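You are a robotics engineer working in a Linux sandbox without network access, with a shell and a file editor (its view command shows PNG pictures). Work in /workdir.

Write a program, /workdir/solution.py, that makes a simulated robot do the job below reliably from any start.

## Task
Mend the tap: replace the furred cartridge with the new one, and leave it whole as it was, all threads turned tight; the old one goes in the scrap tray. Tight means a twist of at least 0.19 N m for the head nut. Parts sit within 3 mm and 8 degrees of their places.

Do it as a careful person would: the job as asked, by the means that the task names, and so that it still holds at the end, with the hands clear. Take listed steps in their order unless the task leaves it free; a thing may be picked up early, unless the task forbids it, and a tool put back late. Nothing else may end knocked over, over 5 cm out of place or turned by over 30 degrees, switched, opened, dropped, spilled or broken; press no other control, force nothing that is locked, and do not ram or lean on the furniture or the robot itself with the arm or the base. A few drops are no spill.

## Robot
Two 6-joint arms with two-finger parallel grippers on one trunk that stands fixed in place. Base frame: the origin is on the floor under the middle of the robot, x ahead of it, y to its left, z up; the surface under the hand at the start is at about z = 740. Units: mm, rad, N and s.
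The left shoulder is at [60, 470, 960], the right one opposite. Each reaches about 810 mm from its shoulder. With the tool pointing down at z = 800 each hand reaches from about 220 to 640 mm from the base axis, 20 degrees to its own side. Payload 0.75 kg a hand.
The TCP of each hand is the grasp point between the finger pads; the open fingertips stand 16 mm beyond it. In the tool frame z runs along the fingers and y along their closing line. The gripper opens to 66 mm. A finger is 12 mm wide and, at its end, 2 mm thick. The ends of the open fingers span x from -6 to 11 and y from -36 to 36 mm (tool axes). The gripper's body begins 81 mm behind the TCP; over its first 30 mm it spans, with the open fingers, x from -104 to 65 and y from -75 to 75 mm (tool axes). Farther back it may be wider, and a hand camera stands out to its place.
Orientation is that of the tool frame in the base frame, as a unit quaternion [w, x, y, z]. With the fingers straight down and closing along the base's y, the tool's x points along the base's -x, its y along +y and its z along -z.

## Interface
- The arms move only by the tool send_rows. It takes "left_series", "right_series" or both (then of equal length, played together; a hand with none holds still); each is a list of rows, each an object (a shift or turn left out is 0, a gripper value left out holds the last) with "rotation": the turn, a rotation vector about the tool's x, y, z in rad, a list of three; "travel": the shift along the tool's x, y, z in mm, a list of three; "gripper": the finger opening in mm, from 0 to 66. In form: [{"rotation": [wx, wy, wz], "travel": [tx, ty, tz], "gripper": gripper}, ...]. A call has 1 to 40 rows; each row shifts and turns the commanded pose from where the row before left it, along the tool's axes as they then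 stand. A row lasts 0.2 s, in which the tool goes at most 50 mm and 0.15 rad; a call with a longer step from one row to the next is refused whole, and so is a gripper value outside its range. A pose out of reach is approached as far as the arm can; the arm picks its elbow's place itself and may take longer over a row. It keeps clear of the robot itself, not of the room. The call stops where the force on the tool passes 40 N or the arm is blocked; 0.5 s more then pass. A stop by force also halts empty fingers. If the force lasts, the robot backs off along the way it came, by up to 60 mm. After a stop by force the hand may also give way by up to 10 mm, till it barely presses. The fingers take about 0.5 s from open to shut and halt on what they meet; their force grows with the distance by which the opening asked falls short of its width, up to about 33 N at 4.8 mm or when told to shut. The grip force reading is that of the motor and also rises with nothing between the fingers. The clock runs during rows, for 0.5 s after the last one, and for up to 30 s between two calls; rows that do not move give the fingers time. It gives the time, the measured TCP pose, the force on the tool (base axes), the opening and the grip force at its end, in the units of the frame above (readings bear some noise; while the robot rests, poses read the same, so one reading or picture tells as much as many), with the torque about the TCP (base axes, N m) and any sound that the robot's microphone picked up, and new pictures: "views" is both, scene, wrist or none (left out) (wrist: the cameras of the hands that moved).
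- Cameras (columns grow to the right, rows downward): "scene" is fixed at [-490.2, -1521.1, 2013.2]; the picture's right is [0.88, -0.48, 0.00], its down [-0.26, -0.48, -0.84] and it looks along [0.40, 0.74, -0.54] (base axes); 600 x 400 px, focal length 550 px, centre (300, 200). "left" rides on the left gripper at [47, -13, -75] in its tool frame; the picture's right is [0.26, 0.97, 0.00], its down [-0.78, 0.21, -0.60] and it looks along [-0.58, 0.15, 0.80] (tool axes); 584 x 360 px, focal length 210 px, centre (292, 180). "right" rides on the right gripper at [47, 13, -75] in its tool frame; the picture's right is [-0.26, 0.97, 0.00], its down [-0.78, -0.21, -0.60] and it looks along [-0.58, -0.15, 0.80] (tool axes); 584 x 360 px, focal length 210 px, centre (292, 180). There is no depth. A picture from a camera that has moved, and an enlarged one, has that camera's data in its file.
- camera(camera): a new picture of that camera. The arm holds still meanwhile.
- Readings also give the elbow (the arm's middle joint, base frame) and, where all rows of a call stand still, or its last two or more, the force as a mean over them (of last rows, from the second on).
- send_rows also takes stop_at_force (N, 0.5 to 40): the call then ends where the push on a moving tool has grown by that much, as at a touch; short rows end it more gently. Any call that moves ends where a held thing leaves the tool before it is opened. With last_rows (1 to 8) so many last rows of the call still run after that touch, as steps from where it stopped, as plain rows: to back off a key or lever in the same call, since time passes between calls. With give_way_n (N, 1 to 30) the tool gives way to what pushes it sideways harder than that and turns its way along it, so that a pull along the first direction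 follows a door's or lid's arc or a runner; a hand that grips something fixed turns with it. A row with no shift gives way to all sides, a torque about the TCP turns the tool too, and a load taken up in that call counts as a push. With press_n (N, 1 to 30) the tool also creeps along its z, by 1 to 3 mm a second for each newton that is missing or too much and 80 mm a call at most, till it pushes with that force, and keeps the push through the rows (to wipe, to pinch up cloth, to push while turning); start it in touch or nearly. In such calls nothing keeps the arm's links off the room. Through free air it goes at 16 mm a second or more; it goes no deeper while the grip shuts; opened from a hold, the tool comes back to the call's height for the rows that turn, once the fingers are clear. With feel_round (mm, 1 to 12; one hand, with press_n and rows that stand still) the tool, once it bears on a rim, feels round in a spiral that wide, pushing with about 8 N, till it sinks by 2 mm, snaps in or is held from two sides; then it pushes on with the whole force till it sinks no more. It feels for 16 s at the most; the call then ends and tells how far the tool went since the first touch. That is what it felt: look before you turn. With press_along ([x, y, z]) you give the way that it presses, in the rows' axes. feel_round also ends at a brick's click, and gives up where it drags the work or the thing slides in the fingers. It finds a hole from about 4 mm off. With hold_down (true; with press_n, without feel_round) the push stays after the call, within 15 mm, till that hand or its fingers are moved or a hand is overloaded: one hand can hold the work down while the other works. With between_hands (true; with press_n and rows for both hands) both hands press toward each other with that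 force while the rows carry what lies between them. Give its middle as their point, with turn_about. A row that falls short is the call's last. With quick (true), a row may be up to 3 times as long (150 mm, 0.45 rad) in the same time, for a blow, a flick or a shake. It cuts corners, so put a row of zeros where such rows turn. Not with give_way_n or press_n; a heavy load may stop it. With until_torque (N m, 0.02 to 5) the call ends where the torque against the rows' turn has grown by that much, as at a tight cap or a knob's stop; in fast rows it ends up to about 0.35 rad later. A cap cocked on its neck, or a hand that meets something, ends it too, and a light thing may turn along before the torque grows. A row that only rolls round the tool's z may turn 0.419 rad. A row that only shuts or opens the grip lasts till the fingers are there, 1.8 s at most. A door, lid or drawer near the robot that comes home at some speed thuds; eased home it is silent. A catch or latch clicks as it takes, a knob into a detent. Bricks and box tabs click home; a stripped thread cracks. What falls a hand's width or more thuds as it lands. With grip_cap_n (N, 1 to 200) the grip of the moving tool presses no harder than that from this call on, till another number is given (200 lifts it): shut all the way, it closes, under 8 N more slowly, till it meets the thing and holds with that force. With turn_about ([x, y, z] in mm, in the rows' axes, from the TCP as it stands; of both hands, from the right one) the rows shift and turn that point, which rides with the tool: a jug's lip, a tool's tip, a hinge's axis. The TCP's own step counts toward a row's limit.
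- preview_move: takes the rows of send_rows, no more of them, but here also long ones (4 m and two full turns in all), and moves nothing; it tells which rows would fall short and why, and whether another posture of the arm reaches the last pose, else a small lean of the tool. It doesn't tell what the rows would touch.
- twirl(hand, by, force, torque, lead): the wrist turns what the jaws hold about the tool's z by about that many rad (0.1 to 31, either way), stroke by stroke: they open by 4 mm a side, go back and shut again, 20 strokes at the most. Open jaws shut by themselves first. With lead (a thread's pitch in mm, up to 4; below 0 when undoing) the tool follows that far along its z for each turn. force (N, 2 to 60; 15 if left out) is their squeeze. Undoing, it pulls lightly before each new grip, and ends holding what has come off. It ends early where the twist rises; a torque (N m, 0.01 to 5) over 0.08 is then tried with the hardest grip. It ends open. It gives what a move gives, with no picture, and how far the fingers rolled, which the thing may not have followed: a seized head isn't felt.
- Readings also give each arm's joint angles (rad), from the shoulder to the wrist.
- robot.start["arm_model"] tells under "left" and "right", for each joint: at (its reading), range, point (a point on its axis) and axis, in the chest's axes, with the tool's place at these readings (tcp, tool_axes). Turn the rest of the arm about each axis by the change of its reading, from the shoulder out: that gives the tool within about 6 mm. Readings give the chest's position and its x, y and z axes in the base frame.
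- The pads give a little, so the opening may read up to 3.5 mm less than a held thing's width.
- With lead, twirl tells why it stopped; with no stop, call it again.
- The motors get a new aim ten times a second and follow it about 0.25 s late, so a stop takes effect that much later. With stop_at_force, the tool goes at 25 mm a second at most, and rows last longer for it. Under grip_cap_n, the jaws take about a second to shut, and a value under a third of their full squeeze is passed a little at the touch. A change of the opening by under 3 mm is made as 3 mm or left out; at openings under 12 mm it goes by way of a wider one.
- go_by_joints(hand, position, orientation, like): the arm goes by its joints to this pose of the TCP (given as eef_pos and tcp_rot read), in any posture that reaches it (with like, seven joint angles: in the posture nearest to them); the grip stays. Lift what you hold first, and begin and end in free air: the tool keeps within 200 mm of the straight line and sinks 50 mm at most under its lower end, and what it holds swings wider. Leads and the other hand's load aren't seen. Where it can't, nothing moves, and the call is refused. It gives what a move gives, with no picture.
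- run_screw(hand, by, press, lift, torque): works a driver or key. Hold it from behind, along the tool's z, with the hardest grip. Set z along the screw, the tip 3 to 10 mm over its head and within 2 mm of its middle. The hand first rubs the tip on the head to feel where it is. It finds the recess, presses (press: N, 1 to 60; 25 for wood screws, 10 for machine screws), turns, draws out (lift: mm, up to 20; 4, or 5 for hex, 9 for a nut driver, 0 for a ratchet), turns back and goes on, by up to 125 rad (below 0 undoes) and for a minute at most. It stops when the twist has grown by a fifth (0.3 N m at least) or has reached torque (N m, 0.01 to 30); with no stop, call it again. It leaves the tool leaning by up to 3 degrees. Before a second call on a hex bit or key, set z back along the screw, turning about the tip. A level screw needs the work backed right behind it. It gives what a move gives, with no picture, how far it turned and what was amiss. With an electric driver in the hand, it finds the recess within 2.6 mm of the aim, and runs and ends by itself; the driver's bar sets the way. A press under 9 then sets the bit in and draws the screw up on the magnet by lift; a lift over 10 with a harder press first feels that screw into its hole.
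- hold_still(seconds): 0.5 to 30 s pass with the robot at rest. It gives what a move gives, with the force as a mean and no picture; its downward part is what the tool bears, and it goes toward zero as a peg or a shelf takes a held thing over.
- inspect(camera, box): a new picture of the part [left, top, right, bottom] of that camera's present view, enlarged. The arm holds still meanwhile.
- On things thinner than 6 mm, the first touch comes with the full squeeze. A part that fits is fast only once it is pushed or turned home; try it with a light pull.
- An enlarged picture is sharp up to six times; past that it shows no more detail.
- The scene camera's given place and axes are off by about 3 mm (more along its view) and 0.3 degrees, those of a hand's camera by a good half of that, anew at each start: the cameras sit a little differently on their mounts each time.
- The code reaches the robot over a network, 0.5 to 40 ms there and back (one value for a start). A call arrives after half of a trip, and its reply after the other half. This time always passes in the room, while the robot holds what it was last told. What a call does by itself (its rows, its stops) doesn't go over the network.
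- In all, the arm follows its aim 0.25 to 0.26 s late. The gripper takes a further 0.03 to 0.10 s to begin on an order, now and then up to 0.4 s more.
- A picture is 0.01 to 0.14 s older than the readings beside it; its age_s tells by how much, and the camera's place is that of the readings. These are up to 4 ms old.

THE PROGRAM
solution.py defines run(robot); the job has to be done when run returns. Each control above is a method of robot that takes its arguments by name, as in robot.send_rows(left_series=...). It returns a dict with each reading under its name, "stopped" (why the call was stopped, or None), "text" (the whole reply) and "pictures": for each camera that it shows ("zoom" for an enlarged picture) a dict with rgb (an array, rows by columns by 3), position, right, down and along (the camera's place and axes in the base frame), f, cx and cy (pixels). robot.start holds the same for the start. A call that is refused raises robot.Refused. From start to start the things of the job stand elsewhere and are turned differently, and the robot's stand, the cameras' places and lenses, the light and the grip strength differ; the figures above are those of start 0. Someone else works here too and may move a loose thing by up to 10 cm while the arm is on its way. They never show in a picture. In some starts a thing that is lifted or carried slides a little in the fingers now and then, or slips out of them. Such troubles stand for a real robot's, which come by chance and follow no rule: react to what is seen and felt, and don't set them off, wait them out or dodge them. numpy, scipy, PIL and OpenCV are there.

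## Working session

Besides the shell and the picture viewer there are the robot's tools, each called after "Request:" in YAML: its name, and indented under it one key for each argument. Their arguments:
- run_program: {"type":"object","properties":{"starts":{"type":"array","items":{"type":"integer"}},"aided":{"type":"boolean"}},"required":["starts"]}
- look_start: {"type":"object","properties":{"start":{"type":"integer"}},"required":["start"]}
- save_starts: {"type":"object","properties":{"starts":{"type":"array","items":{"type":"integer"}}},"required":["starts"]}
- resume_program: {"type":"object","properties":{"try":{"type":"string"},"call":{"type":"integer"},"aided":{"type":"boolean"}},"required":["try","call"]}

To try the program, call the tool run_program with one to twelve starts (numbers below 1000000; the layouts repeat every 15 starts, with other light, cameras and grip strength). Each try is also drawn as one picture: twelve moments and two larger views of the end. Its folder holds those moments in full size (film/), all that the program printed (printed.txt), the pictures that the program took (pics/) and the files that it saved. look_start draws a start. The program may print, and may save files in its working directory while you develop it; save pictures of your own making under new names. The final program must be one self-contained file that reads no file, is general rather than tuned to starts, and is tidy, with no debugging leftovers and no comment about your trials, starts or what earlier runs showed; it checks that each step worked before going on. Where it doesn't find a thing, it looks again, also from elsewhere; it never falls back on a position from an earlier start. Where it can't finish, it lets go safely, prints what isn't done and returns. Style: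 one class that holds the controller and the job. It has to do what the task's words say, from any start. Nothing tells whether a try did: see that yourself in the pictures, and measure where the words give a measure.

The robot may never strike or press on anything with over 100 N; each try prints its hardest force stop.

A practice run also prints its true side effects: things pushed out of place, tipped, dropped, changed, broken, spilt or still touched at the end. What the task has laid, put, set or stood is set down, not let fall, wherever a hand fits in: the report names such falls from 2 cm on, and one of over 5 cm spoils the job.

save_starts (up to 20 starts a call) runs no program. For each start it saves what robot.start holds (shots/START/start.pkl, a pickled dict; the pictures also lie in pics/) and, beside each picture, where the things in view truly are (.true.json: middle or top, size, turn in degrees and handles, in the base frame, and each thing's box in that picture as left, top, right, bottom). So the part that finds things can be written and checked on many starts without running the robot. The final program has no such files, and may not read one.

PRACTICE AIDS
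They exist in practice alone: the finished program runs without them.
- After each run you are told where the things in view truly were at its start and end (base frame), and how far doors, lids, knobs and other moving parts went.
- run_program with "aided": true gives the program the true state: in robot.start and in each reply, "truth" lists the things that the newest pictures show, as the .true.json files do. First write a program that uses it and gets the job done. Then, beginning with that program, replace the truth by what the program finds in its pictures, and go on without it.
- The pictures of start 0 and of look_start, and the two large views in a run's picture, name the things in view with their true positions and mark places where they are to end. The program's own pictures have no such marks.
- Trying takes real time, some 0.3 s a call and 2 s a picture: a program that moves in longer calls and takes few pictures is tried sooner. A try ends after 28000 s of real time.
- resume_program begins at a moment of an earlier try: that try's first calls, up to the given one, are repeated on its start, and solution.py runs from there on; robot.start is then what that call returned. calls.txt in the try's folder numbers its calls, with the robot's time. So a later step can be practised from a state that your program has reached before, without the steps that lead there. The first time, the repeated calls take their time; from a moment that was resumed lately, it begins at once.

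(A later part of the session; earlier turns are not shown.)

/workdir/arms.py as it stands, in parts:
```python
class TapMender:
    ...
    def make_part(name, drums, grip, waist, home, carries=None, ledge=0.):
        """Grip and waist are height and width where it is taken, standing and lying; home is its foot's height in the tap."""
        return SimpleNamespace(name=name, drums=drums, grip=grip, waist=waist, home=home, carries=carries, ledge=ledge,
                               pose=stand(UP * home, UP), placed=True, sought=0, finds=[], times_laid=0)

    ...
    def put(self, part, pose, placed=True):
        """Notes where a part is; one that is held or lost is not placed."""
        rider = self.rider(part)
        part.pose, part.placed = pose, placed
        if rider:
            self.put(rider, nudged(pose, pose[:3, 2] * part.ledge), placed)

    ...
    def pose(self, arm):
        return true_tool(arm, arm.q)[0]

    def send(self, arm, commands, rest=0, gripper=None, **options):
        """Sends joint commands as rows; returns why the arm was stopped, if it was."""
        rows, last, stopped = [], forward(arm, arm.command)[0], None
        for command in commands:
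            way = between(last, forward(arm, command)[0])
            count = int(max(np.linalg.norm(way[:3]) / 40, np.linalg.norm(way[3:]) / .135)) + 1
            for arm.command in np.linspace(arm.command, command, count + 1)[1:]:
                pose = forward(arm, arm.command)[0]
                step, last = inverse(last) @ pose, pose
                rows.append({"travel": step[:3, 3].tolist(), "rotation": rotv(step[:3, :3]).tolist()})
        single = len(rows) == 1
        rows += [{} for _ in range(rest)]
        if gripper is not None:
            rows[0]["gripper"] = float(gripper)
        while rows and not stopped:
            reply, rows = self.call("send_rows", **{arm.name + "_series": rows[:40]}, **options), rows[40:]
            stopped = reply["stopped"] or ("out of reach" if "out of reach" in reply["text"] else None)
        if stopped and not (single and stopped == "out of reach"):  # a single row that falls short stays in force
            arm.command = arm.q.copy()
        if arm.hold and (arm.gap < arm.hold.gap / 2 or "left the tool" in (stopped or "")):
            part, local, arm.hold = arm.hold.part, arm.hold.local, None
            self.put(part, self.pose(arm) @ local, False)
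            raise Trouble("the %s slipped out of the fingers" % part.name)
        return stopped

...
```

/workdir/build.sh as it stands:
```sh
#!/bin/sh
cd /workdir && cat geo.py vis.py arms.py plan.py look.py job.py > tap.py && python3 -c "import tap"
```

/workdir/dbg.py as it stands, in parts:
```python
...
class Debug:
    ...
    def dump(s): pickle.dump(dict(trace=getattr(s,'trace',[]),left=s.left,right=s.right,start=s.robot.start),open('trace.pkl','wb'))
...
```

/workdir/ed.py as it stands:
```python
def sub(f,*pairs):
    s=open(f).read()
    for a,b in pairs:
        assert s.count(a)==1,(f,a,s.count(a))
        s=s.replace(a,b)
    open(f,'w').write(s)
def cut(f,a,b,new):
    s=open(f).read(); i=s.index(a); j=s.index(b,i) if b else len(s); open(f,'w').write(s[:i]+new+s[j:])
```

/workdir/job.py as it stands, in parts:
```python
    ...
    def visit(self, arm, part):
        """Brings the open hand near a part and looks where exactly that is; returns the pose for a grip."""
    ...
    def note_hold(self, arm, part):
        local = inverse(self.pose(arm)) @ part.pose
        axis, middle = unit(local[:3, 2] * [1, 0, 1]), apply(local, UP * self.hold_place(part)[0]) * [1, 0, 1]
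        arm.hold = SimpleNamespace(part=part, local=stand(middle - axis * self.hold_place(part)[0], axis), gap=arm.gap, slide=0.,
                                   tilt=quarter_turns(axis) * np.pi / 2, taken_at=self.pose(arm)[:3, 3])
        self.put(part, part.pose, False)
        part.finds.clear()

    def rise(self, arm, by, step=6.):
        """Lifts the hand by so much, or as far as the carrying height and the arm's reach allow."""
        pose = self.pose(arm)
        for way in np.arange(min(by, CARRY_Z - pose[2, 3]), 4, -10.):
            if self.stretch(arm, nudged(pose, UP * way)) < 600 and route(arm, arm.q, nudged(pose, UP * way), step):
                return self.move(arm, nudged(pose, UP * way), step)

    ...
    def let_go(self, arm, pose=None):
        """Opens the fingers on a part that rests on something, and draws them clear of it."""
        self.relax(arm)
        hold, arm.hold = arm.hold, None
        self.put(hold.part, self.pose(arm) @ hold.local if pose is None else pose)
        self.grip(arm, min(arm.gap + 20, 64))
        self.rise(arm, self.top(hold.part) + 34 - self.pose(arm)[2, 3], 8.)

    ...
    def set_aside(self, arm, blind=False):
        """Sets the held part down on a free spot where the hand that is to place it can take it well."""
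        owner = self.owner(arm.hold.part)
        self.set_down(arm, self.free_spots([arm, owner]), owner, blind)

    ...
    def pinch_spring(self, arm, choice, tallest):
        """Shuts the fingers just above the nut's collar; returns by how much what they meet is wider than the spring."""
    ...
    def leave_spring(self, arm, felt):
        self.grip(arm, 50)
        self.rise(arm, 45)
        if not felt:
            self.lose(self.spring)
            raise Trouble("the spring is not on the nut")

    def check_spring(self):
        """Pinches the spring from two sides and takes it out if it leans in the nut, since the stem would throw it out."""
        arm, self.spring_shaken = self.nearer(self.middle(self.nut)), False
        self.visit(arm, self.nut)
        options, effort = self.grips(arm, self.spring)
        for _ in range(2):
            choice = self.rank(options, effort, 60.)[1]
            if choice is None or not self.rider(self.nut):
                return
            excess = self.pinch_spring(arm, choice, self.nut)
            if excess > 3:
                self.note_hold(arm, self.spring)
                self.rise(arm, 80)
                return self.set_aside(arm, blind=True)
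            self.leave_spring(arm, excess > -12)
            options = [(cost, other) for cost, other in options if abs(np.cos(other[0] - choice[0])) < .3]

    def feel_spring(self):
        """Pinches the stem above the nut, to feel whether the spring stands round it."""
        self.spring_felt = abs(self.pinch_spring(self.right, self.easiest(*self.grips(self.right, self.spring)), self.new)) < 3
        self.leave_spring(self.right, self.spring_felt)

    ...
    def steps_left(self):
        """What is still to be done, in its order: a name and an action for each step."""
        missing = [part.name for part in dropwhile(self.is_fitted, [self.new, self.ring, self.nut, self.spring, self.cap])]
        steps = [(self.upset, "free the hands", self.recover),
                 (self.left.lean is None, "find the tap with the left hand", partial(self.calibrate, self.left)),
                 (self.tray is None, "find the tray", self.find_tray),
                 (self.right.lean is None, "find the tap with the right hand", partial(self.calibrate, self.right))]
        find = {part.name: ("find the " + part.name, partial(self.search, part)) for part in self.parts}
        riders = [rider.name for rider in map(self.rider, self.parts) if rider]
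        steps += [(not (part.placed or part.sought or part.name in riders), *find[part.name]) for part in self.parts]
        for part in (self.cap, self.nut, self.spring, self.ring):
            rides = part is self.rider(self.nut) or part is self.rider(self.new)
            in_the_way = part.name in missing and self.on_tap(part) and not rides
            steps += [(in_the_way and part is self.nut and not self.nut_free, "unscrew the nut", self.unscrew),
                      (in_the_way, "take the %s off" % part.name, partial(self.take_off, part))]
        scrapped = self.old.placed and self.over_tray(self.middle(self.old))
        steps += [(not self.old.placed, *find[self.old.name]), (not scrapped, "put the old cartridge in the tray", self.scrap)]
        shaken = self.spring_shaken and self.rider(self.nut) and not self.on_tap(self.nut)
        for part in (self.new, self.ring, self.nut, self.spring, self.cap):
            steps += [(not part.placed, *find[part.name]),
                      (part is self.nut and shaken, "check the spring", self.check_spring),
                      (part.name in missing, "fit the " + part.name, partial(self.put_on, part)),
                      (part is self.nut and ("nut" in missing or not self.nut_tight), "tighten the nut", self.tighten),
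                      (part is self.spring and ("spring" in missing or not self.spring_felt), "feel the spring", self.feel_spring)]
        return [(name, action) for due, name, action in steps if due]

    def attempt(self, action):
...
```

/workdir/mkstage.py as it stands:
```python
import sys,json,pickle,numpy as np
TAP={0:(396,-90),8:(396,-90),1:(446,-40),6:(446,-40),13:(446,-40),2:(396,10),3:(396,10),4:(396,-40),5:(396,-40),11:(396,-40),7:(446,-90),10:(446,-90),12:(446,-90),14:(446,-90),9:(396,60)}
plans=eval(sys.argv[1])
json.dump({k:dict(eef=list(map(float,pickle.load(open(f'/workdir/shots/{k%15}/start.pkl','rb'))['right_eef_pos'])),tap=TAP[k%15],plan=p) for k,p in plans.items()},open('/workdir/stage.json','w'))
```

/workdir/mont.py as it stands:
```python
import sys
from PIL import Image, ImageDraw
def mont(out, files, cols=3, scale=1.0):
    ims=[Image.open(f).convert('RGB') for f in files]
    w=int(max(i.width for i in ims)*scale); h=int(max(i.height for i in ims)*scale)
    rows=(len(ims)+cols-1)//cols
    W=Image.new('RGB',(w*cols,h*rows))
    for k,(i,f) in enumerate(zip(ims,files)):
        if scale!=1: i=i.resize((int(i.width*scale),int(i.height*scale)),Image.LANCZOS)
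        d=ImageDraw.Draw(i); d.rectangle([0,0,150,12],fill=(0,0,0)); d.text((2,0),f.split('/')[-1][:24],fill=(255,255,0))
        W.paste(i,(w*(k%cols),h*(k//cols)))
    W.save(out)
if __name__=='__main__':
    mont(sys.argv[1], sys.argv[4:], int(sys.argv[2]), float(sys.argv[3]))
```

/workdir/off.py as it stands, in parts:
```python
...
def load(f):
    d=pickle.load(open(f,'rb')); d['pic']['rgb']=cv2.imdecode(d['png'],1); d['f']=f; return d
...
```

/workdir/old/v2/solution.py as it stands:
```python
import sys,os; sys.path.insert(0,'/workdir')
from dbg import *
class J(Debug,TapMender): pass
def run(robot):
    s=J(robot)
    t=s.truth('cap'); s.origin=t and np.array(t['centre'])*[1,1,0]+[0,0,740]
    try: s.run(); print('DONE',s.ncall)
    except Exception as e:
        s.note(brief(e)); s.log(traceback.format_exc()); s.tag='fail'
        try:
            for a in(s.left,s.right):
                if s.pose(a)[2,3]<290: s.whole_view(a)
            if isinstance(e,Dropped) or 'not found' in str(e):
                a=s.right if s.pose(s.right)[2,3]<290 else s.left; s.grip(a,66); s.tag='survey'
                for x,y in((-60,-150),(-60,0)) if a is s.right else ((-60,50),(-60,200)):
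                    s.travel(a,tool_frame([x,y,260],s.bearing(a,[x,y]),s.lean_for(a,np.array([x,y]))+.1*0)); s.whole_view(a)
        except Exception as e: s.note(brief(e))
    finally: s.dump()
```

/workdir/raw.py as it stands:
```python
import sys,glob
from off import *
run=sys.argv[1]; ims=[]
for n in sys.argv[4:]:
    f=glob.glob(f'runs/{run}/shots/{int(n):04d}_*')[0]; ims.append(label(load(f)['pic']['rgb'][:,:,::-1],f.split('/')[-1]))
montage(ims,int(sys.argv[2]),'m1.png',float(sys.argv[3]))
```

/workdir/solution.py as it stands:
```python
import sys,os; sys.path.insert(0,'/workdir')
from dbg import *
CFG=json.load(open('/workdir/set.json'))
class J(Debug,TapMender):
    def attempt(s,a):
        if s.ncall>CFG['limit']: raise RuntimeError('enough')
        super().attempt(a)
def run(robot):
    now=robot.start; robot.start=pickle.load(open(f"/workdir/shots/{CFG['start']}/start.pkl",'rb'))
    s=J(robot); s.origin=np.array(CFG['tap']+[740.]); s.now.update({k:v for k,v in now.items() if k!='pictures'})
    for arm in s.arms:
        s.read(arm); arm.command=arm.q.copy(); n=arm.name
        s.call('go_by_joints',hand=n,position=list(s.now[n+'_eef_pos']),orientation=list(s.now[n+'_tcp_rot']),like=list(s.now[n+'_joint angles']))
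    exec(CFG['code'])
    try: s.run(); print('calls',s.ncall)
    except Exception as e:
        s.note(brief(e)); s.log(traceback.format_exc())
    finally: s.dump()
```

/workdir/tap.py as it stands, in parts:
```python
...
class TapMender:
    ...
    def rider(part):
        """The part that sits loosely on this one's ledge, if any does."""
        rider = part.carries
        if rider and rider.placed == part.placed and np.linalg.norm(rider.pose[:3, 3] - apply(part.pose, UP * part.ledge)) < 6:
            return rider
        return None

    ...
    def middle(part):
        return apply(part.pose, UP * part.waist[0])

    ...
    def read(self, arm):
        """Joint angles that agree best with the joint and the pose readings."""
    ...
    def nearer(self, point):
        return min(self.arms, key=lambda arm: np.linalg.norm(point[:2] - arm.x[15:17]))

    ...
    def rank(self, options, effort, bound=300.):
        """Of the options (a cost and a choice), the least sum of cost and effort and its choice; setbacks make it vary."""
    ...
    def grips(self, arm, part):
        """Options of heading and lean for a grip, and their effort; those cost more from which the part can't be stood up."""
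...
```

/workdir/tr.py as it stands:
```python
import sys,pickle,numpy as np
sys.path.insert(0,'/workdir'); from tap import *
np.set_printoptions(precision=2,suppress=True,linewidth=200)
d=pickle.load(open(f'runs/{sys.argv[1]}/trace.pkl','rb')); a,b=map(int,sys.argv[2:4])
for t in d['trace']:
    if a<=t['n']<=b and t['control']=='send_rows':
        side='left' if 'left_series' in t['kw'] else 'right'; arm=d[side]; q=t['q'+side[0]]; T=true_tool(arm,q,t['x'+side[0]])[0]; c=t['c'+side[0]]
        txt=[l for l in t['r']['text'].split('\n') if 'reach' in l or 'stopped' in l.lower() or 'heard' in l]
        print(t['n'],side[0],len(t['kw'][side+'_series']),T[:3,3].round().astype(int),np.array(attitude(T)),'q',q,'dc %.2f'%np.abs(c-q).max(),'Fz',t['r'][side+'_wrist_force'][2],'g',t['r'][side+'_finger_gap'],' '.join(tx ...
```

Request:
resume_program:
  try: "057_start411"
  call: 336
  aided: true

```text
start 411: the program ran to its end; ended at 1240 s after 548 calls; force stops 0; side effects: none; picture: runs/060_start411/film.png
truly, at the start (base frame, mm): new cartridge middle [496.0, -175.0, 789.0], turned -90.0 degrees; head nut middle [446.0, -40.0, 871.0], turned -90.0 degrees; push cap middle [446.0, -40.0, 904.0], turned -90.0 degrees; scrap top [481.0, 167.0, 744.0], turned -98.0 degrees; scrap tray middle [481.0, 167.0, 755.0], turned -98.0 degrees; blue tube middle [320.0, -460.0, 743.0]
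truly, at the end (base frame, mm): head nut middle [446.0, -40.0, 871.0], turned -110.0 degrees; push cap middle [446.0, -40.0, 904.0], turned -27.0 degrees; furred cartridge middle [483.0, 167.0, 789.0], turned -101.0 degrees; scrap top [482.0, 166.0, 744.0], turned -98.0 degrees; leaflet middle [705.0, -52.0, 873.0], turned -89.0 degrees; scrap tray middle [482.0, 166.0, 755.0], turned -98.0 degrees; blue connector middle [448.0, -424.0, 748.0], turned -90.0 degrees
#51 FOUND nut [ -70. -215.   24.] [ 0.  0. 10.] (array([ -70., -213.,   21.]), 0)
#79 spring slipped out of the fingers | check_spring>set_aside>set_down>bring>travel
#91 FOUND spr [-86. -98.   8.] [ 7. -7.  0.] (array([ -85., -100.,    9.]), 90)
#264 at_spr r=0.00 step=[-2.3  3.7  0.3] [ 0. -0.  1.] at [ -72. -211.    9.] ax [ -2. -10.  -0.]
#264 spring is not where it was | put_on>fetch>set_aside>set_down>visit
#278 FOUND spr [ -18. -137.    8.] [ 3. 10.  0.] (array([ -18., -137.,    9.]), 90)
#301 held_spr r=1.04 step=[-6.4 -1.9 -4.9] [  1. -22.  -0.] at [ -25. -147.   69.] ax [ 2.  9. -4.]
#301 slide spr 16
#425 cap is not where it was | put_on>fetch>take>visit>locate
#445 FOUND cap [ -73. -138.   18.] [10.  2.  0.] (array([ -74., -139.,   19.]), 89)
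#548 RuntimeError: enough in run
```

```bash
cd /workdir && R=runs/060_start411; grep -a "====\|!!\|heard\|STOP" $R/log.txt | cut -c1-150; python3 tr.py 060_start411 63 84 | cut -c1-200; grep -a "^#\(2[4-9][0-9]\|3[0-4][0-9]\) " $R/log.txt | grep -av "find_spr\|  w=" | cut -c1-210 | head -50
```

```text
#2 ==== calibrate left t=454
#17 ==== find_tray  t=485
#20 ==== calibrate right t=490
#35 ==== search nut t=521
#51 !! FOUND nut [ -70. -215.   24.] [ 0.  0. 10.] (array([ -70., -213.,   21.]), 0)
#51 ==== check_spring  t=549
#79 STOP stopped in row 11 (right hand): the held thing left the tool; the commanded pose is now th
#79 ==== recover  t=614
#84 ==== search spring t=622
#91 !! FOUND spr [-86. -98.   8.] [ 7. -7.  0.] (array([ -85., -100.,    9.]), 90)
#91 ==== put_on nut t=626
#141 ==== tighten  t=686
#203 STOP stopped in row 34 (right hand): the torque grew by the amount asked; the commanded pose is
#216 ==== put_on spring t=808
#264 !! at_spr r=0.00 step=[-2.3  3.7  0.3] [ 0. -0.  1.] at [ -72. -211.    9.] ax [ -2. -10.  -0.]
#264 ==== recover  t=876
#269 ==== search spring t=885
#278 !! FOUND spr [ -18. -137.    8.] [ 3. 10.  0.] (array([ -18., -137.,    9.]), 90)
#278 ==== put_on spring t=890
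#301 !! held_spr r=1.04 step=[-6.4 -1.9 -4.9] [  1. -22.  -0.] at [ -25. -147.   69.] ax [ 2.  9. -4.]
#301 !! slide spr 16
#408 ==== feel_spring  t=1070
#420 ==== put_on cap t=1081
#425 ==== recover  t=1089
#430 ==== search cap t=1097
#445 !! FOUND cap [ -73. -138.   18.] [10.  2.  0.] (array([ -74., -139.,   19.]), 89)
#445 ==== put_on cap t=1120
#541 heard: snap
#548 !! RuntimeError: enough in run
63 r 1 [ -68 -213   66] [0.6  0.19] q [ 0.59  0.34  2.08 -0.02  0.58 -0.05] dc 0.02 Fz -0.9 g 49.9 
64 r 1 [ -68 -213   66] [0.6  0.19] q [ 0.6   0.34  2.08 -0.02  0.59 -0.05] dc 0.02 Fz 0.5 g 17.4 
65 r 1 [ -68 -213   66] [0.61 0.18] q [ 0.59  0.34  2.08 -0.02  0.59 -0.05] dc 0.02 Fz -0.3 g 50.2 
66 r 10 [ -68 -213  113] [0.61 0.18] q [ 0.6   0.23  2.04 -0.02  0.74 -0.05] dc 0.03 Fz -5.1 g 50.2 
67 r 8 [ -69 -214  229] [0.61 0.18] q [ 0.6   0.04  1.86 -0.02  1.11 -0.06] dc 0.03 Fz -4.0 g 50.2 
68 r 21 [ -69 -211  228] [2.09 0.2 ] q [ 0.5   0.16  1.71  0.19  1.34 -1.69] dc 0.02 Fz -2.2 g 50.2 
69 r 12 [ -71 -212   91] [2.09 0.2 ] q [ 0.5   0.37  1.92  0.24  0.94 -1.8 ] dc 0.01 Fz 2.5 g 50.2 
70 r 1 [ -71 -212   90] [2.09 0.2 ] q [ 0.5   0.37  1.92  0.24  0.93 -1.8 ] dc 0.01 Fz 3.6 g 50.2 
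72 r 4 [ -70 -212   64] [2.09 0.2 ] q [ 0.5   0.43  1.92  0.26  0.87 -1.83] dc 0.01 Fz 3.4 g 50.2 
73 r 1 [ -69 -212   67] [2.09 0.2 ] q [ 0.5   0.42  1.93  0.25  0.87 -1.82] dc 0.03 Fz -3.7 g 50.2 
74 r 1 [ -68 -212   68] [2.09 0.2 ] q [ 0.5   0.42  1.92  0.25  0.87 -1.82] dc 0.02 Fz -0.4 g 50.2 
75 r 1 [ -67 -212   68] [2.09 0.19] q [ 0.5   0.42  1.92  0.25  0.87 -1.81] dc 0.02 Fz -0.7 g 26.5 
76 r 17 [ -65 -212  151] [2.09 0.19] q [ 0.5   0.26  1.84  0.2   1.09 -1.74] dc 0.03 Fz -4.7 g 21.6 
77 r 5 [ -64 -212  232] [2.08 0.19] q [ 0.5   0.15  1.7   0.18  1.32 -1.69] dc 0.03 Fz -4.1 g 21.6 
78 r 17 [-130  -74  228] [0.93 0.18] q [ 0.94  0.21  1.64 -0.02  1.17 -0.04] dc 0.02 Fz -1.3 g 21.6 
79 r 14 [-130  -75   98] [0.93 0.18] q [ 0.94  0.39  1.84 -0.02  0.78 -0.03] dc 0.10 Fz 0.7 g 0.0 stopped in row 11 (right hand): the held thing left the tool; the commanded pose is now the measured o
80 l 1 [-188  361  303] [-0.49  0.01] q [ 0.61 -0.38  2.01  0.08  1.5   0.12] dc 0.01 Fz -2.4 g 66.0 
81 l 1 [-187  360  303] [-0.49  0.01] q [ 0.61 -0.38  2.01  0.08  1.5   0.12] dc 0.01 Fz -0.6 g 66.0 
82 r 1 [-132  -76  100] [0.93 0.17] q [ 0.94  0.39  1.84 -0.02  0.79 -0.03] dc 0.01 Fz -4.5 g 0.0 
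83 r 1 [-131  -76  101] [0.93 0.18] q [ 0.94  0.39  1.83 -0.02  0.79 -0.03] dc 0.01 Fz -5.1 g 20.0 
84 r 21 [-131  -74  211] [0.92 0.19] q [ 0.94  0.21  1.69 -0.01  1.09 -0.03] dc 0.01 Fz -4.8 g 20.0 
#241 t=836 close spring r p=[-86.6 -98.9  21.7] Fz=-0.1 Tz=-0.03 gap=17.9 q=[0.74, 0.68, 1.62, 0.24, 0.93, -1.87]
#243 held_spr r=1.06 step=[ 3.4 -0.8  0.2] [ 0. -2. -0.] at [ -83. -101.   88.] ax [ 7. -7. -0.]
#247 held_spr r=0.98 step=[ 0.5  0.1 -1. ] [-0. -1. -0.] at [ -72. -214.   44.] ax [ -2. -10.  -0.]
#256 lower 7(-0,-0|4) 6(1,0|3) 2(0,0|4) -0(-0,0|5) -0(0,0|11) -> -0.1
#256 t=862 let go spring r p=[ -69.2 -208.9   22.3] Fz=11.1 Tz=-0.03 gap=17.4 q=[0.55, 0.48, 2.02, 0.2, 0.58, -1.01]
#264 !! at_spr r=0.00 step=[-2.3  3.7  0.3] [ 0. -0.  1.] at [ -72. -211.    9.] ax [ -2. -10.  -0.]
#264 Trouble: the spring is not where it was in put_on>fetch>set_aside>set_down>visit>locate
#264 ==== recover  t=876
#269 ==== search spring t=885
#273 sight r at [-128. -260.  251.] ok=True good=132 whole=0.79 shift=[-0.3  0.  -0.3] rot=[ 0.1  0.1 -0. ]
#278 !! FOUND spr [ -18. -137.    8.] [ 3. 10.  0.] (array([ -18., -137.,    9.]), 90)
#278 ==== put_on spring t=890
#284 at_spr r=1.12 step=[ 0.8 -0.1 -0.6] [-0.  0. -2.] at [ -16. -132.    8.] ax [ 3. 10.  0.]
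#294 lower 7(-1,-1|3) 6(-1,-1|2) 2(-1,-1|3) -0(-2,-2|4) -0(-2,-2|8) -0(-2,-2|10) -> -0.1
#299 t=935 close spring r p=[ -17.5 -133.4   22.7] Fz=0.4 Tz=0.07 gap=17.7 q=[0.72, 0.83, 1.31, -0.14, 1.22, 2.57]
#301 !! held_spr r=1.04 step=[-6.4 -1.9 -4.9] [  1. -22.  -0.] at [ -25. -147.   69.] ax [ 2.  9. -4.]
#301 !! slide spr 16
#307 held_spr r=1.00 step=[-0.8 -1.2  1.7] [1. 0. 0.] at [ -70. -215.   42.] ax [ -2. -10.   0.]
#317 lower 0(-1,0|3) -2(-0,1|3) -5(1,2|2) -6(4,4|3) -9(4,4|3) -12(4,4|3) -> -11.5
#317 t=967 let go spring r p=[ -71.2 -214.6   33.2] Fz=3.0 Tz=0.03 gap=17.7 q=[0.64, 0.54, 1.85, -0.14, 0.9, -0.65]
#325 at_spr r=0.81 step=[ 1.2 -1.1  0.7] [ 4. -1. -3.] at [ -65. -212.    9.] ax [ -3. -10.  -1.]
#328 at_spr r=0.81 step=[ 0.1 -0.3  0.2] [ 2. -0.  5.] at [ -65. -212.   10.] ax [ -2. -10.  -0.]
#341 lower 7(0,-0|4) 5(0,-0|4) 3(1,-0|4) 1(1,-0|4) 1(2,-1|7) 1(3,-1|12) -> 0.6
#349 t=1000 close spring r p=[ -65.  -214.7   21.8] Fz=1.1 Tz=0.02 gap=17.7 q=[0.25, 0.57, 2.29, 1.83, 0.78, -2.81]
```

```bash
cd /workdir && cat > e_new.py <<'EOF'
s=open('job.py').read()
a=s.index('    def check_spring('); b=s.index('    def feel_spring(')
s=s[:a]+'''    def check_spring(self):
        """Pinches the spring from two sides in turn. One that leans in the nut is taken out, or the stem would throw it out."""
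        arm, self.spring_shaken = self.nearer(self.middle(self.nut)), False
        self.visit(arm, self.nut)
        options, effort = self.grips(arm, self.spring)
        sides, leans = options, False
        for tries in range(4):
            choice = self.rank(sides, effort, 60.)[1]
            if choice is None or not self.rider(self.nut) or tries > 1 and not leans:
                return
            excess = self.pinch_spring(arm, choice, self.nut)
            if leans and abs(excess) < 3:
                self.note_hold(arm, self.spring)
                self.rise(arm, 80)
                return self.set_aside(arm, blind=True)
            self.leave_spring(arm, excess > -12)
            leans |= excess > 3
            sides = [(cost, other) for cost, other in options if abs(np.cos(other[0] - choice[0])) < .3]

'''+s[b:]
open('job.py','w').write(s)
EOF
python3 e_new.py && ./build.sh && python3 - <<'EOF'
import json
c=json.load(open('/workdir/set.json')); c['limit']=118; json.dump(c,open('/workdir/set.json','w'))
EOF
rm -rf runs/059*/pics runs/060*/pics
```

```text
(no output)
```

Request:
resume_program:
  try: "057_start411"
  call: 336
  aided: true

```text
start 411: the program ran to its end; ended at 662 s after 122 calls; force stops 0; side effects: none; picture: runs/061_start411/film.png
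truly, at the start (base frame, mm): new cartridge middle [496.0, -175.0, 789.0], turned -90.0 degrees; head nut middle [446.0, -40.0, 871.0], turned -90.0 degrees; push cap middle [446.0, -40.0, 904.0], turned -90.0 degrees; scrap top [481.0, 167.0, 744.0], turned -98.0 degrees; scrap tray middle [481.0, 167.0, 755.0], turned -98.0 degrees; blue tube middle [320.0, -460.0, 743.0]
truly, at the end (base frame, mm): new cartridge middle [446.0, -40.0, 871.0], turned -76.0 degrees; thrust ring middle [446.0, -40.0, 877.0], turned -104.0 degrees; return spring middle [326.0, -121.0, 749.0], turned -33.0 degrees; head nut middle [377.0, -251.0, 761.0], turned -86.0 degrees; push cap middle [374.0, -175.0, 758.0], turned -96.0 degrees; furred cartridge middle [483.0, 167.0, 789.0], turned -101.0 degrees; scrap top [482.0, 166.0, 744.0], turned -98.0 degrees; blue tube middle [320.0, -460.0, 743.0]; blue connector middle [448.0, -424.0, 748.0], turned -90.0 degrees; scrap tray middle [482.0, 166.0, 755.0], turned -98.0 degrees; blue connector middle [448.0, -496.0, 748.0], turned -90.0 degrees
#51 FOUND nut [ -71. -214.   24.] [ 0. -0. 10.] (array([ -70., -213.,   21.]), 0)
#110 at_spr r=0.61 step=[ 8.1 -9.1  0.3] [-0. -0. -0.] at [-121.  -81.   16.] ax [-0.  0. 10.]
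#110 spring is not where it was | check_spring>set_aside>set_down>visit>locate
#122 FOUND spr [-119.  -80.    8.] [-6. -8.  0.] (array([-120.,  -81.,    9.]), 90)
#122 RuntimeError: enough in run
```

```bash
cd /workdir && python3 mkstage.py "{407:{},421:{'nut2':40},423:{'nut2':62},425:{'nut2':25},427:{'nut2':80}}" && cp sol_stage.py solution.py && rm -rf runs/061*/pics
```

```text
(no output)
```

Request:
run_program:
  starts: [407,421,423,425,427]
  aided: true

```text
start 407: the program ran to its end; ended at 737 s after 518 calls; force stops 0; side effects: tp old was dropped, not set down; picture: runs/062_start407/film.png
truly, at the start (base frame, mm): new cartridge middle [446.0, -125.0, 789.0], turned -90.0 degrees; head nut middle [396.0, 10.0, 871.0], turned -90.0 degrees; push cap middle [396.0, 10.0, 904.0], turned -90.0 degrees; scrap top [358.0, 209.0, 744.0], turned -87.0 degrees; scrap tray middle [358.0, 209.0, 755.0], turned -87.0 degrees; leaflet middle [624.0, 89.0, 873.0], turned -86.0 degrees; blue connector middle [398.0, -374.0, 748.0], turned -90.0 degrees; blue tube middle [270.0, -410.0, 743.0]
truly, at the end (base frame, mm): new cartridge middle [397.0, 10.0, 871.0], turned -75.0 degrees; thrust ring middle [397.0, 10.0, 876.0], turned -87.0 degrees; head nut middle [396.0, 10.0, 871.0], turned -97.0 degrees; push cap middle [396.0, 10.0, 904.0], turned -90.0 degrees; furred cartridge middle [330.0, 221.0, 761.0], turned 7.0 degrees; scrap top [360.0, 208.0, 744.0], turned -86.0 degrees; blue tube middle [270.0, -410.0, 743.0]; scrap tray middle [360.0, 208.0, 755.0], turned -86.0 degrees; blue connector middle [398.0, -374.0, 748.0], turned -90.0 degrees; blue connector middle [398.0, -446.0, 748.0], turned -90.0 degrees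; pink connector middle [398.0, -504.0, 748.0], turned -90.0 degrees
#249 held_old r=1.05 step=[ 2.4  0.3 27.5] [-1. -1.  0.] at [ -0.  -0. 167.] ax [-0. -0. 10.]
#249 slide old 28
#251 old cartridge slipped out of the fingers | scrap>bring>travel>move>follow
#270 FOUND old [-65. 211.  20.] [-0. 10.  1.] (array([-66., 211.,  21.]), 84)
The tap is mended.
calls 518

start 421: the program ran to its end; ended at 791 s after 578 calls; force stops 0; side effects: none; picture: runs/062_start421/film.png
truly, at the start (base frame, mm): new cartridge middle [496.0, -175.0, 789.0], turned -90.0 degrees; head nut middle [446.0, -40.0, 871.0], turned -90.0 degrees; push cap middle [446.0, -40.0, 904.0], turned -90.0 degrees; scrap top [401.0, 134.0, 744.0], turned -57.0 degrees; scrap tray middle [401.0, 134.0, 755.0], turned -57.0 degrees; blue connector middle [448.0, -424.0, 748.0], turned -90.0 degrees; blue tube middle [320.0, -460.0, 743.0]; blue connector middle [448.0, -496.0, 748.0], turned -90.0 degrees; leaflet middle [690.0, -10.0, 873.0], turned -84.0 degrees
truly, at the end (base frame, mm): head nut middle [446.0, -40.0, 871.0], turned -45.0 degrees; push cap middle [446.0, -40.0, 904.0], turned -94.0 degrees; furred cartridge middle [401.0, 133.0, 789.0], turned -111.0 degrees; scrap top [401.0, 134.0, 744.0], turned -57.0 degrees; blue tube middle [320.0, -460.0, 743.0]; blue connector middle [448.0, -424.0, 748.0], turned -90.0 degrees; scrap tray middle [401.0, 134.0, 755.0], turned -57.0 degrees; blue connector middle [448.0, -496.0, 748.0], turned -90.0 degrees; pink connector middle [448.0, -554.0, 748.0], turned -90.0 degrees
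#347 STAGED drop nut from [ -65. -213.   45.]
#349 staged | put_on>fetch>take>rise>move
#371 FOUND nut [ -63. -214.   23.] [ 0. -0. 10.] (array([ -63., -212.,   21.]), 0)
The tap is mended.
calls 578

start 423: the program ran to its end; ended at 727 s after 543 calls; force stops 0; side effects: none; picture: runs/062_start423/film.png
truly, at the start (base frame, mm): new cartridge middle [446.0, -125.0, 789.0], turned -90.0 degrees; head nut middle [396.0, 10.0, 871.0], turned -90.0 degrees; push cap middle [396.0, 10.0, 904.0], turned -90.0 degrees; scrap top [345.0, 162.0, 744.0], turned -90.0 degrees; scrap tray middle [345.0, 162.0, 755.0], turned -90.0 degrees; blue connector middle [398.0, -374.0, 748.0], turned -90.0 degrees; blue tube middle [270.0, -410.0, 743.0]; leaflet middle [661.0, 43.0, 873.0], turned -102.0 degrees; blue connector middle [398.0, -446.0, 748.0], turned -90.0 degrees
truly, at the end (base frame, mm): head nut middle [396.0, 10.0, 871.0], turned -56.0 degrees; push cap middle [396.0, 10.0, 904.0], turned -90.0 degrees; furred cartridge middle [344.0, 164.0, 789.0], turned -83.0 degrees; scrap top [346.0, 162.0, 744.0], turned -90.0 degrees; blue tube middle [270.0, -410.0, 743.0]; blue connector middle [398.0, -374.0, 748.0], turned -90.0 degrees; scrap tray middle [346.0, 162.0, 755.0], turned -90.0 degrees; blue connector middle [398.0, -446.0, 748.0], turned -90.0 degrees; pink connector middle [398.0, -504.0, 748.0], turned -90.0 degrees
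#150 slide nut 19
The tap is mended.
calls 543

start 425: the program ran to its end; ended at 823 s after 596 calls; force stops 0; side effects: none; picture: runs/062_start425/film.png
truly, at the start (base frame, mm): new cartridge middle [446.0, -175.0, 789.0], turned -90.0 degrees; head nut middle [396.0, -40.0, 871.0], turned -90.0 degrees; push cap middle [396.0, -40.0, 904.0], turned -90.0 degrees; scrap top [377.0, 161.0, 744.0], turned -114.0 degrees; blue connector middle [398.0, -424.0, 748.0], turned -90.0 degrees; scrap tray middle [377.0, 161.0, 755.0], turned -114.0 degrees; leaflet middle [651.0, -150.0, 873.0], turned -108.0 degrees; blue tube middle [270.0, -460.0, 743.0]; blue connector middle [398.0, -496.0, 748.0], turned -90.0 degrees; pink connector middle [398.0, -554.0, 748.0], turned -90.0 degrees
truly, at the end (base frame, mm): return spring middle [394.0, -40.0, 896.0], turned -31.0 degrees; head nut middle [396.0, -40.0, 872.0], turned -33.0 degrees; push cap middle [396.0, -40.0, 904.0], turned -57.0 degrees; furred cartridge middle [374.0, 163.0, 789.0], turned -92.0 degrees; scrap top [377.0, 160.0, 744.0], turned -114.0 degrees; blue tube middle [270.0, -460.0, 743.0]; blue connector middle [398.0, -424.0, 748.0], turned -90.0 degrees; scrap tray middle [377.0, 160.0, 755.0], turned -114.0 degrees; blue connector middle [398.0, -496.0, 748.0], turned -90.0 degrees; pink connector middle [398.0, -554.0, 748.0], turned -90.0 degrees
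#336 STAGED drop nut from [ -69. -231.   28.]
#338 staged | put_on>fetch>take>rise>move
#360 FOUND nut [ -70. -232.   23.] [ 0.  0. 10.] (array([ -70., -232.,   21.]), 0)
The tap is mended.
calls 596

start 427: the program ran to its end; ended at 865 s after 620 calls; force stops 0; side effects: none; picture: runs/062_start427/film.png
truly, at the start (base frame, mm): new cartridge middle [496.0, -225.0, 789.0], turned -90.0 degrees; head nut middle [446.0, -90.0, 871.0], turned -90.0 degrees; push cap middle [446.0, -90.0, 904.0], turned -90.0 degrees; scrap top [445.0, 129.0, 744.0], turned -94.0 degrees; scrap tray middle [445.0, 129.0, 755.0], turned -94.0 degrees; blue connector middle [448.0, -474.0, 748.0], turned -90.0 degrees; blue tube middle [320.0, -510.0, 743.0]; blue connector middle [448.0, -546.0, 748.0], turned -90.0 degrees
truly, at the end (base frame, mm): head nut middle [446.0, -90.0, 871.0], turned 12.0 degrees; push cap middle [446.0, -90.0, 904.0], turned -91.0 degrees; furred cartridge middle [445.0, 125.0, 789.0], turned -120.0 degrees; scrap top [446.0, 127.0, 744.0], turned -94.0 degrees; blue tube middle [320.0, -510.0, 743.0]; blue connector middle [448.0, -474.0, 748.0], turned -90.0 degrees; scrap tray middle [446.0, 127.0, 755.0], turned -94.0 degrees; blue connector middle [448.0, -546.0, 748.0], turned -90.0 degrees; pink connector middle [448.0, -604.0, 748.0], turned -90.0 degrees
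#160 held_nut r=0.83 step=[ -0.2  -0.2 -11.2] [0. 0. 0.] at [  0.  -2. 221.] ax [ 0.  0. 10.]
#335 STAGED drop nut from [-128. -135.   82.]
#337 staged | put_on>fetch>take>rise>move
#359 FOUND nut [-104. -124.   25.] [ 0.  0. 10.] (array([-102., -124.,   21.]), 0)
#374 spring is not on the nut | check_spring>leave_spring
#398 FOUND spr [ -19. -124.   12.] [ 0.  0. 10.] (array([ -18., -124.,   11.]), 180)
The tap is mended.
calls 620
```

```bash
cd /workdir && R=runs/062_start407; grep -a "====\|!!\|heard\|STOP" $R/log.txt | cut -c1-150 | sed -n 5,20p; python3 tr.py 062_start407 236 256 | cut -c1-200; grep -ah "held_old" runs/04[2378]*/log.txt runs/056*/log.txt runs/062*/log.txt | grep -av '!!' | awk '{print $0}' | sed 's/step=\[ */step=[/' | cut -c1-100 | awk -F'step=\\[' '{split($2,a,/[ \]]+/); printf "%d ", a[3]} END {print ""}'; grep -a "slide" runs/0[3-6]*/log.txt | grep -av STAGED | cut -c6-70 | tr '\n' ';'
```

```text
#46 heard: pop
#63 ==== unscrew  t=105
#136 ==== take_off nut t=215
#174 ==== take_off ring t=272
#237 ==== scrap  t=333
#249 !! held_old r=1.05 step=[ 2.4  0.3 27.5] [-1. -1.  0.] at [ -0.  -0. 167.] ax [-0. -0. 10.]
#249 !! slide old 28
#251 STOP stopped in row 11 (left hand): the held thing left the tool; the commanded pose is now the
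#251 heard: thud
#251 ==== recover  t=360
#255 ==== search old cartridge t=364
#270 !! FOUND old [-65. 211.  20.] [-0. 10.  1.] (array([-66., 211.,  21.]), 84)
#270 ==== put_on new cartridge t=391
#319 ==== put_on nut t=461
#371 ==== tighten  t=518
#430 STOP stopped in row 34 (left hand): the torque grew by the amount asked; the commanded pose is 
238 r 9 [  52 -133  229] [0.71 0.2 ] q [0.71 0.46 1.24 0.03 1.27 0.1 ] dc 0.02 Fz -4.1 g 51.5 
239 r 15 [-145 -331  302] [0.5  0.02] q [ 0.64 -0.39  2.03  0.03  1.51  0.24] dc 0.01 Fz 2.4 g 51.5 
240 l 22 [  1  -3 230] [-0.95  0.1 ] q [ 0.94  0.77  0.69  0.02  1.56 -0.02] dc 0.01 Fz -4.2 g 60.0 
241 l 2 [  2  -2 208] [-0.95  0.1 ] q [ 0.94  0.76  0.77  0.01  1.48 -0.02] dc 0.03 Fz 3.0 g 60.0 
242 l 1 [  2  -2 208] [-0.95  0.1 ] q [ 0.94  0.76  0.78  0.01  1.48 -0.02] dc 0.03 Fz 1.9 g 30.0 
245 l 7 [  1  -2 163] [-0.95  0.1 ] q [ 0.94  0.76  0.93  0.02  1.32 -0.02] dc 0.01 Fz 2.9 g 30.0 
246 l 1 [  0  -1 163] [-0.95  0.09] q [ 0.94  0.76  0.93  0.02  1.33 -0.02] dc 0.01 Fz -2.6 g 30.0 
247 l 1 [  0  -1 164] [-0.95  0.1 ] q [ 0.94  0.76  0.93  0.02  1.33 -0.02] dc 0.01 Fz 0.6 g 8.0 
248 l 14 [  0  -1 231] [-0.95  0.1 ] q [ 0.94  0.76  0.71  0.02  1.55 -0.02] dc 0.01 Fz -5.3 g 8.0 
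250 l 2 [  0   0 253] [-0.95  0.1 ] q [ 0.94  0.76  0.62  0.01  1.63 -0.02] dc 0.02 Fz -5.4 g 8.0 
251 l 13 [-33 161 258] [-0.77  0.1 ] q [ 0.78  0.16  1.59  0.02  1.27 -0.  ] dc 0.14 Fz -1.7 g 0.0 heard: thud stopped in row 11 (left hand): the held thing left the tool; the commanded pose is now th
252 l 1 [-33 159 258] [-0.77  0.11] q [ 0.78  0.16  1.59  0.03  1.26 -0.  ] dc 0.01 Fz -0.3 g 0.0 
253 l 1 [-32 158 258] [-0.78  0.11] q [ 0.78  0.16  1.59  0.03  1.26 -0.01] dc 0.01 Fz -1.2 g 19.9 
254 r 1 [-146 -332  302] [0.5  0.03] q [ 0.63 -0.4   2.03  0.03  1.5   0.24] dc 0.01 Fz 1.6 g 51.5 
255 r 1 [-146 -332  302] [0.5  0.03] q [ 0.63 -0.4   2.03  0.03  1.5   0.23] dc 0.01 Fz 0.7 g 65.5 
256 l 4 [-87 203 253] [-0.69  0.02] q [ 0.8  -0.01  1.8   0.02  1.3   0.11] dc 0.01 Fz 0.8 g 19.9 
0 0 0 1 0 0 0 0 0 0 -1 0 1 0 2 0 0 0 0 0 0 1 0 0 1 0 0 0 0 0 1 0 0 0 0 0 0 0 0 0 0 0 0 0 0 0 0 0 0 0 0 2 0 0 0 0 0 0 0 0 0 0 0 0 0 0 1 0 0 2 0 0 2 1 -1 0 1 -1 0 0 1 0 0 0 -1 0 0 0 0 0 0 0 0 0 0 -1 0 2 -1 0 1 0 1 1 0 0 0 0 0 0 0 0 0 0 1 0 0 0 0 1 1 0 1 0 0 1 0 0 0 0 0 0 0 0 2 0 0 0 0 -1 0 0 0 1 1 0 0 1 -1 0 0 0 0 1 0 0 1 0 -1 0 0 1 0 0 0 0 0 0 0 0 0 2 -1 1 0 0 0 0 0 0 0 0 0 0 0 0 0 1 0 0 1 0 0 
036_start2/log.txt:#156 !! slide nut 5;036_start2/log.txt:#677 !! slide nut -7;036_start2/log.txt:#903 !! slide spr -15;036_start7/log.txt:#45 !! slide cap 24;036_start7/log.txt:#145 !! slide nut 21;036_start7/log.txt:#259 !! slide old 22;036_start7/log.txt:#303 !! slide new 22;036_start7/log.txt:#386 !! slide nut 11;036_start7/log.txt:#521 !! slide cap 24;039_start118/log.txt:#275 !! slide new 7;039_start120/log.txt:#43 !! slide cap 15;042_start131/log.txt:#48 !! slide cap 16;043_start187/log.txt:#280 !! slide new 13;043_start191/log.txt:#464 !! slide cap 17;044_start171/log.txt:#611 !! slide nut -6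;047_start194/log.txt:#249 !! slide old 16;047_start198/log.txt:#500 !! slide cap 18;047_start199/log.txt:#255 !! slide old 20;048_start212/log.txt:#304 !! slide new 5;048_start213/log.txt:#166 !! slide nut 22;054_start305/log.txt:#128 !! slide spr 12;055_start305/log.txt:#148 !! slide nut -8;056_start217/log.txt:#337 !! slide new 19;056_start217/log.txt:#569 !! slide spr -5;056_start221/log.txt:#506 !! slide cap 11;056_start223/log.txt:#475 !! slide nut 5;056_start223/log.txt:#545 !! slide nut 5;056_start225/log.txt:#43 !! slide cap 15;060_start411/log.txt:#301 !! slide spr 16;062_start407/log.txt:#249 !! slide old 28;062_start423/log.txt:#150 !! slide nut 19;
```

```bash
cd /workdir && python3 raw.py 062_start407 3 .8 $(ls runs/062_start407/shots | awk -F_ '$1>=236 && $1<=250 {print $1}') && cp m1.png m2.png; ls runs/057_start407/pics/*zoom.png | awk -F/ '{print $NF}' | sort -n | awk -F_ '$1>=215 && $1<=330 {printf "%s ", $1} END {print ""}'; files=$(ls runs/057_start407/pics/*zoom.png | awk -F/ '{split($NF,a,"_"); if (a[1]>=240 && a[1]<=330) print $0}'); python3 mont.py m1.png 4 0.6 $files
```

```text
243 245 249 250 251 283 284 291 292 298 303 315 325 326 
```

View /workdir/m2.png

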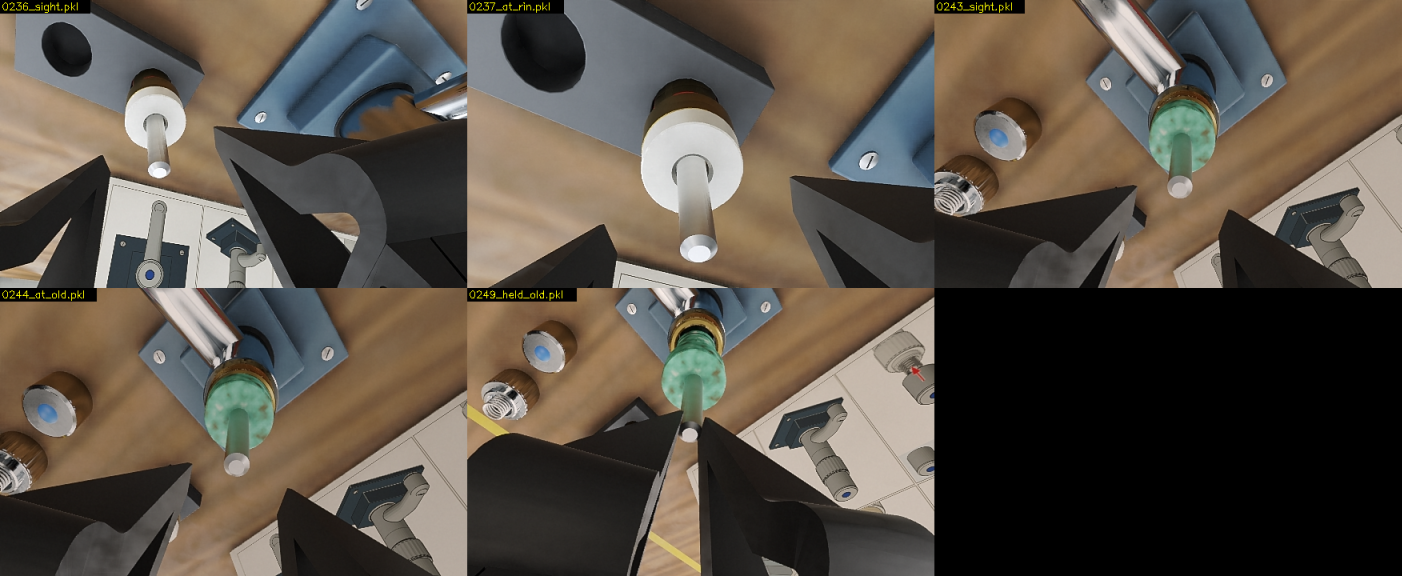

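View /workdir/m1.png

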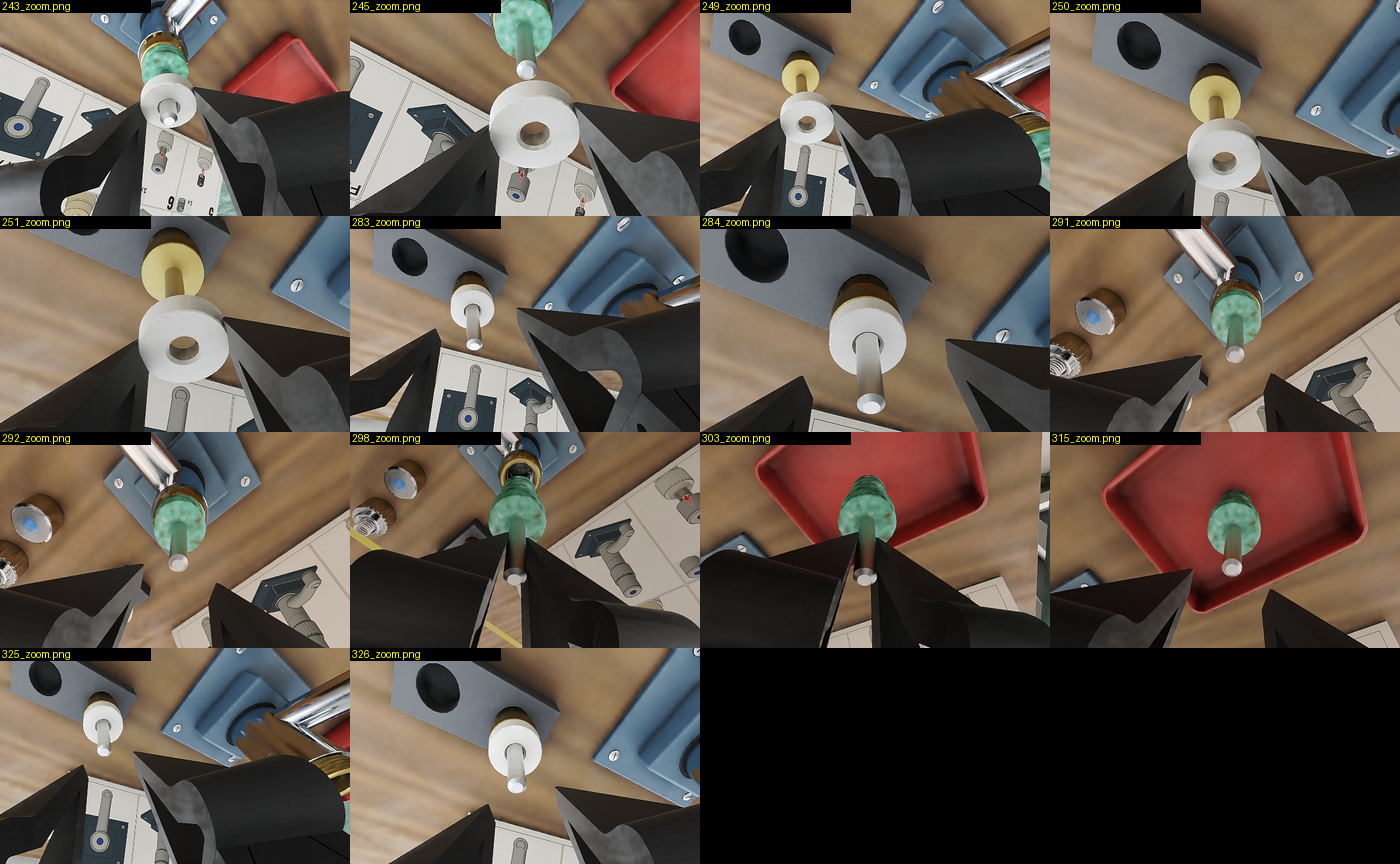

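```bash
cd /workdir && cat sol_res.py; ls res.json 2>/dev/null && cat res.json; cat > e_new.py <<'EOF'
from ed import sub
sub('arms.py',
('placed=True, sought=0, finds=[], times_laid=0)','placed=True, fallen=False, sought=0, finds=[], times_laid=0)'),
('''            self.put(part, self.pose(arm) @ local, False)
            raise''','''            self.put(part, self.pose(arm) @ local, False)
            part.fallen = True
            raise'''))
sub('job.py',
('''        self.put(hold.part, self.pose(arm) @ hold.local if pose is None else pose)
''','''        self.put(hold.part, self.pose(arm) @ hold.local if pose is None else pose)
        hold.part.fallen = False
'''),
('''        return [(name, action) for due, name, action in steps if due]
''','''        steps += [(scrapped and self.old.fallen, "set the fallen cartridge down in the tray", self.scrap)]
        return [(name, action) for due, name, action in steps if due]
'''))
EOF
python3 e_new.py && ./build.sh; grep -a "====" runs/062_start407/log.txt | tail -5
```

```text
import sys,os; sys.path.insert(0,'/workdir')
from dbg import *
RUN,N,LIMIT=json.load(open('/workdir/res.json'))
class J(Debug,TapMender):
    def attempt(s,a):
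        if s.ncall>N+LIMIT: raise RuntimeError('enough')
        super().attempt(a)
def run(robot):
    s=J.resume(robot,RUN,N)
    for a in s.arms: a.__dict__.setdefault('barred',[])
    try: s.run(); print('calls',s.ncall)
    except Exception as e:
        s.note(brief(e)); s.log(traceback.format_exc())
    finally: s.dump()
res.json
["043_start180",479,400]
#371 ==== tighten  t=518
#442 ==== feel_spring  t=649
#457 ==== put_on cap t=673
#516 ==== withdraw left t=731
#516 ==== withdraw right t=731
```

```bash
cd /workdir && sed -i "s/    for a in s.arms: a.__dict__.setdefault('barred',\[\])/    for p in s.parts: p.__dict__.setdefault('fallen',p is s.old)/" sol_res.py && echo '["062_start407",516,200]' > res.json && cp sol_res.py solution.py && tail -3 runs/062_start407/calls.txt
```

```text
516 731.8 s inspect
517 732.8 s send_rows
518 737.1 s send_rows
```

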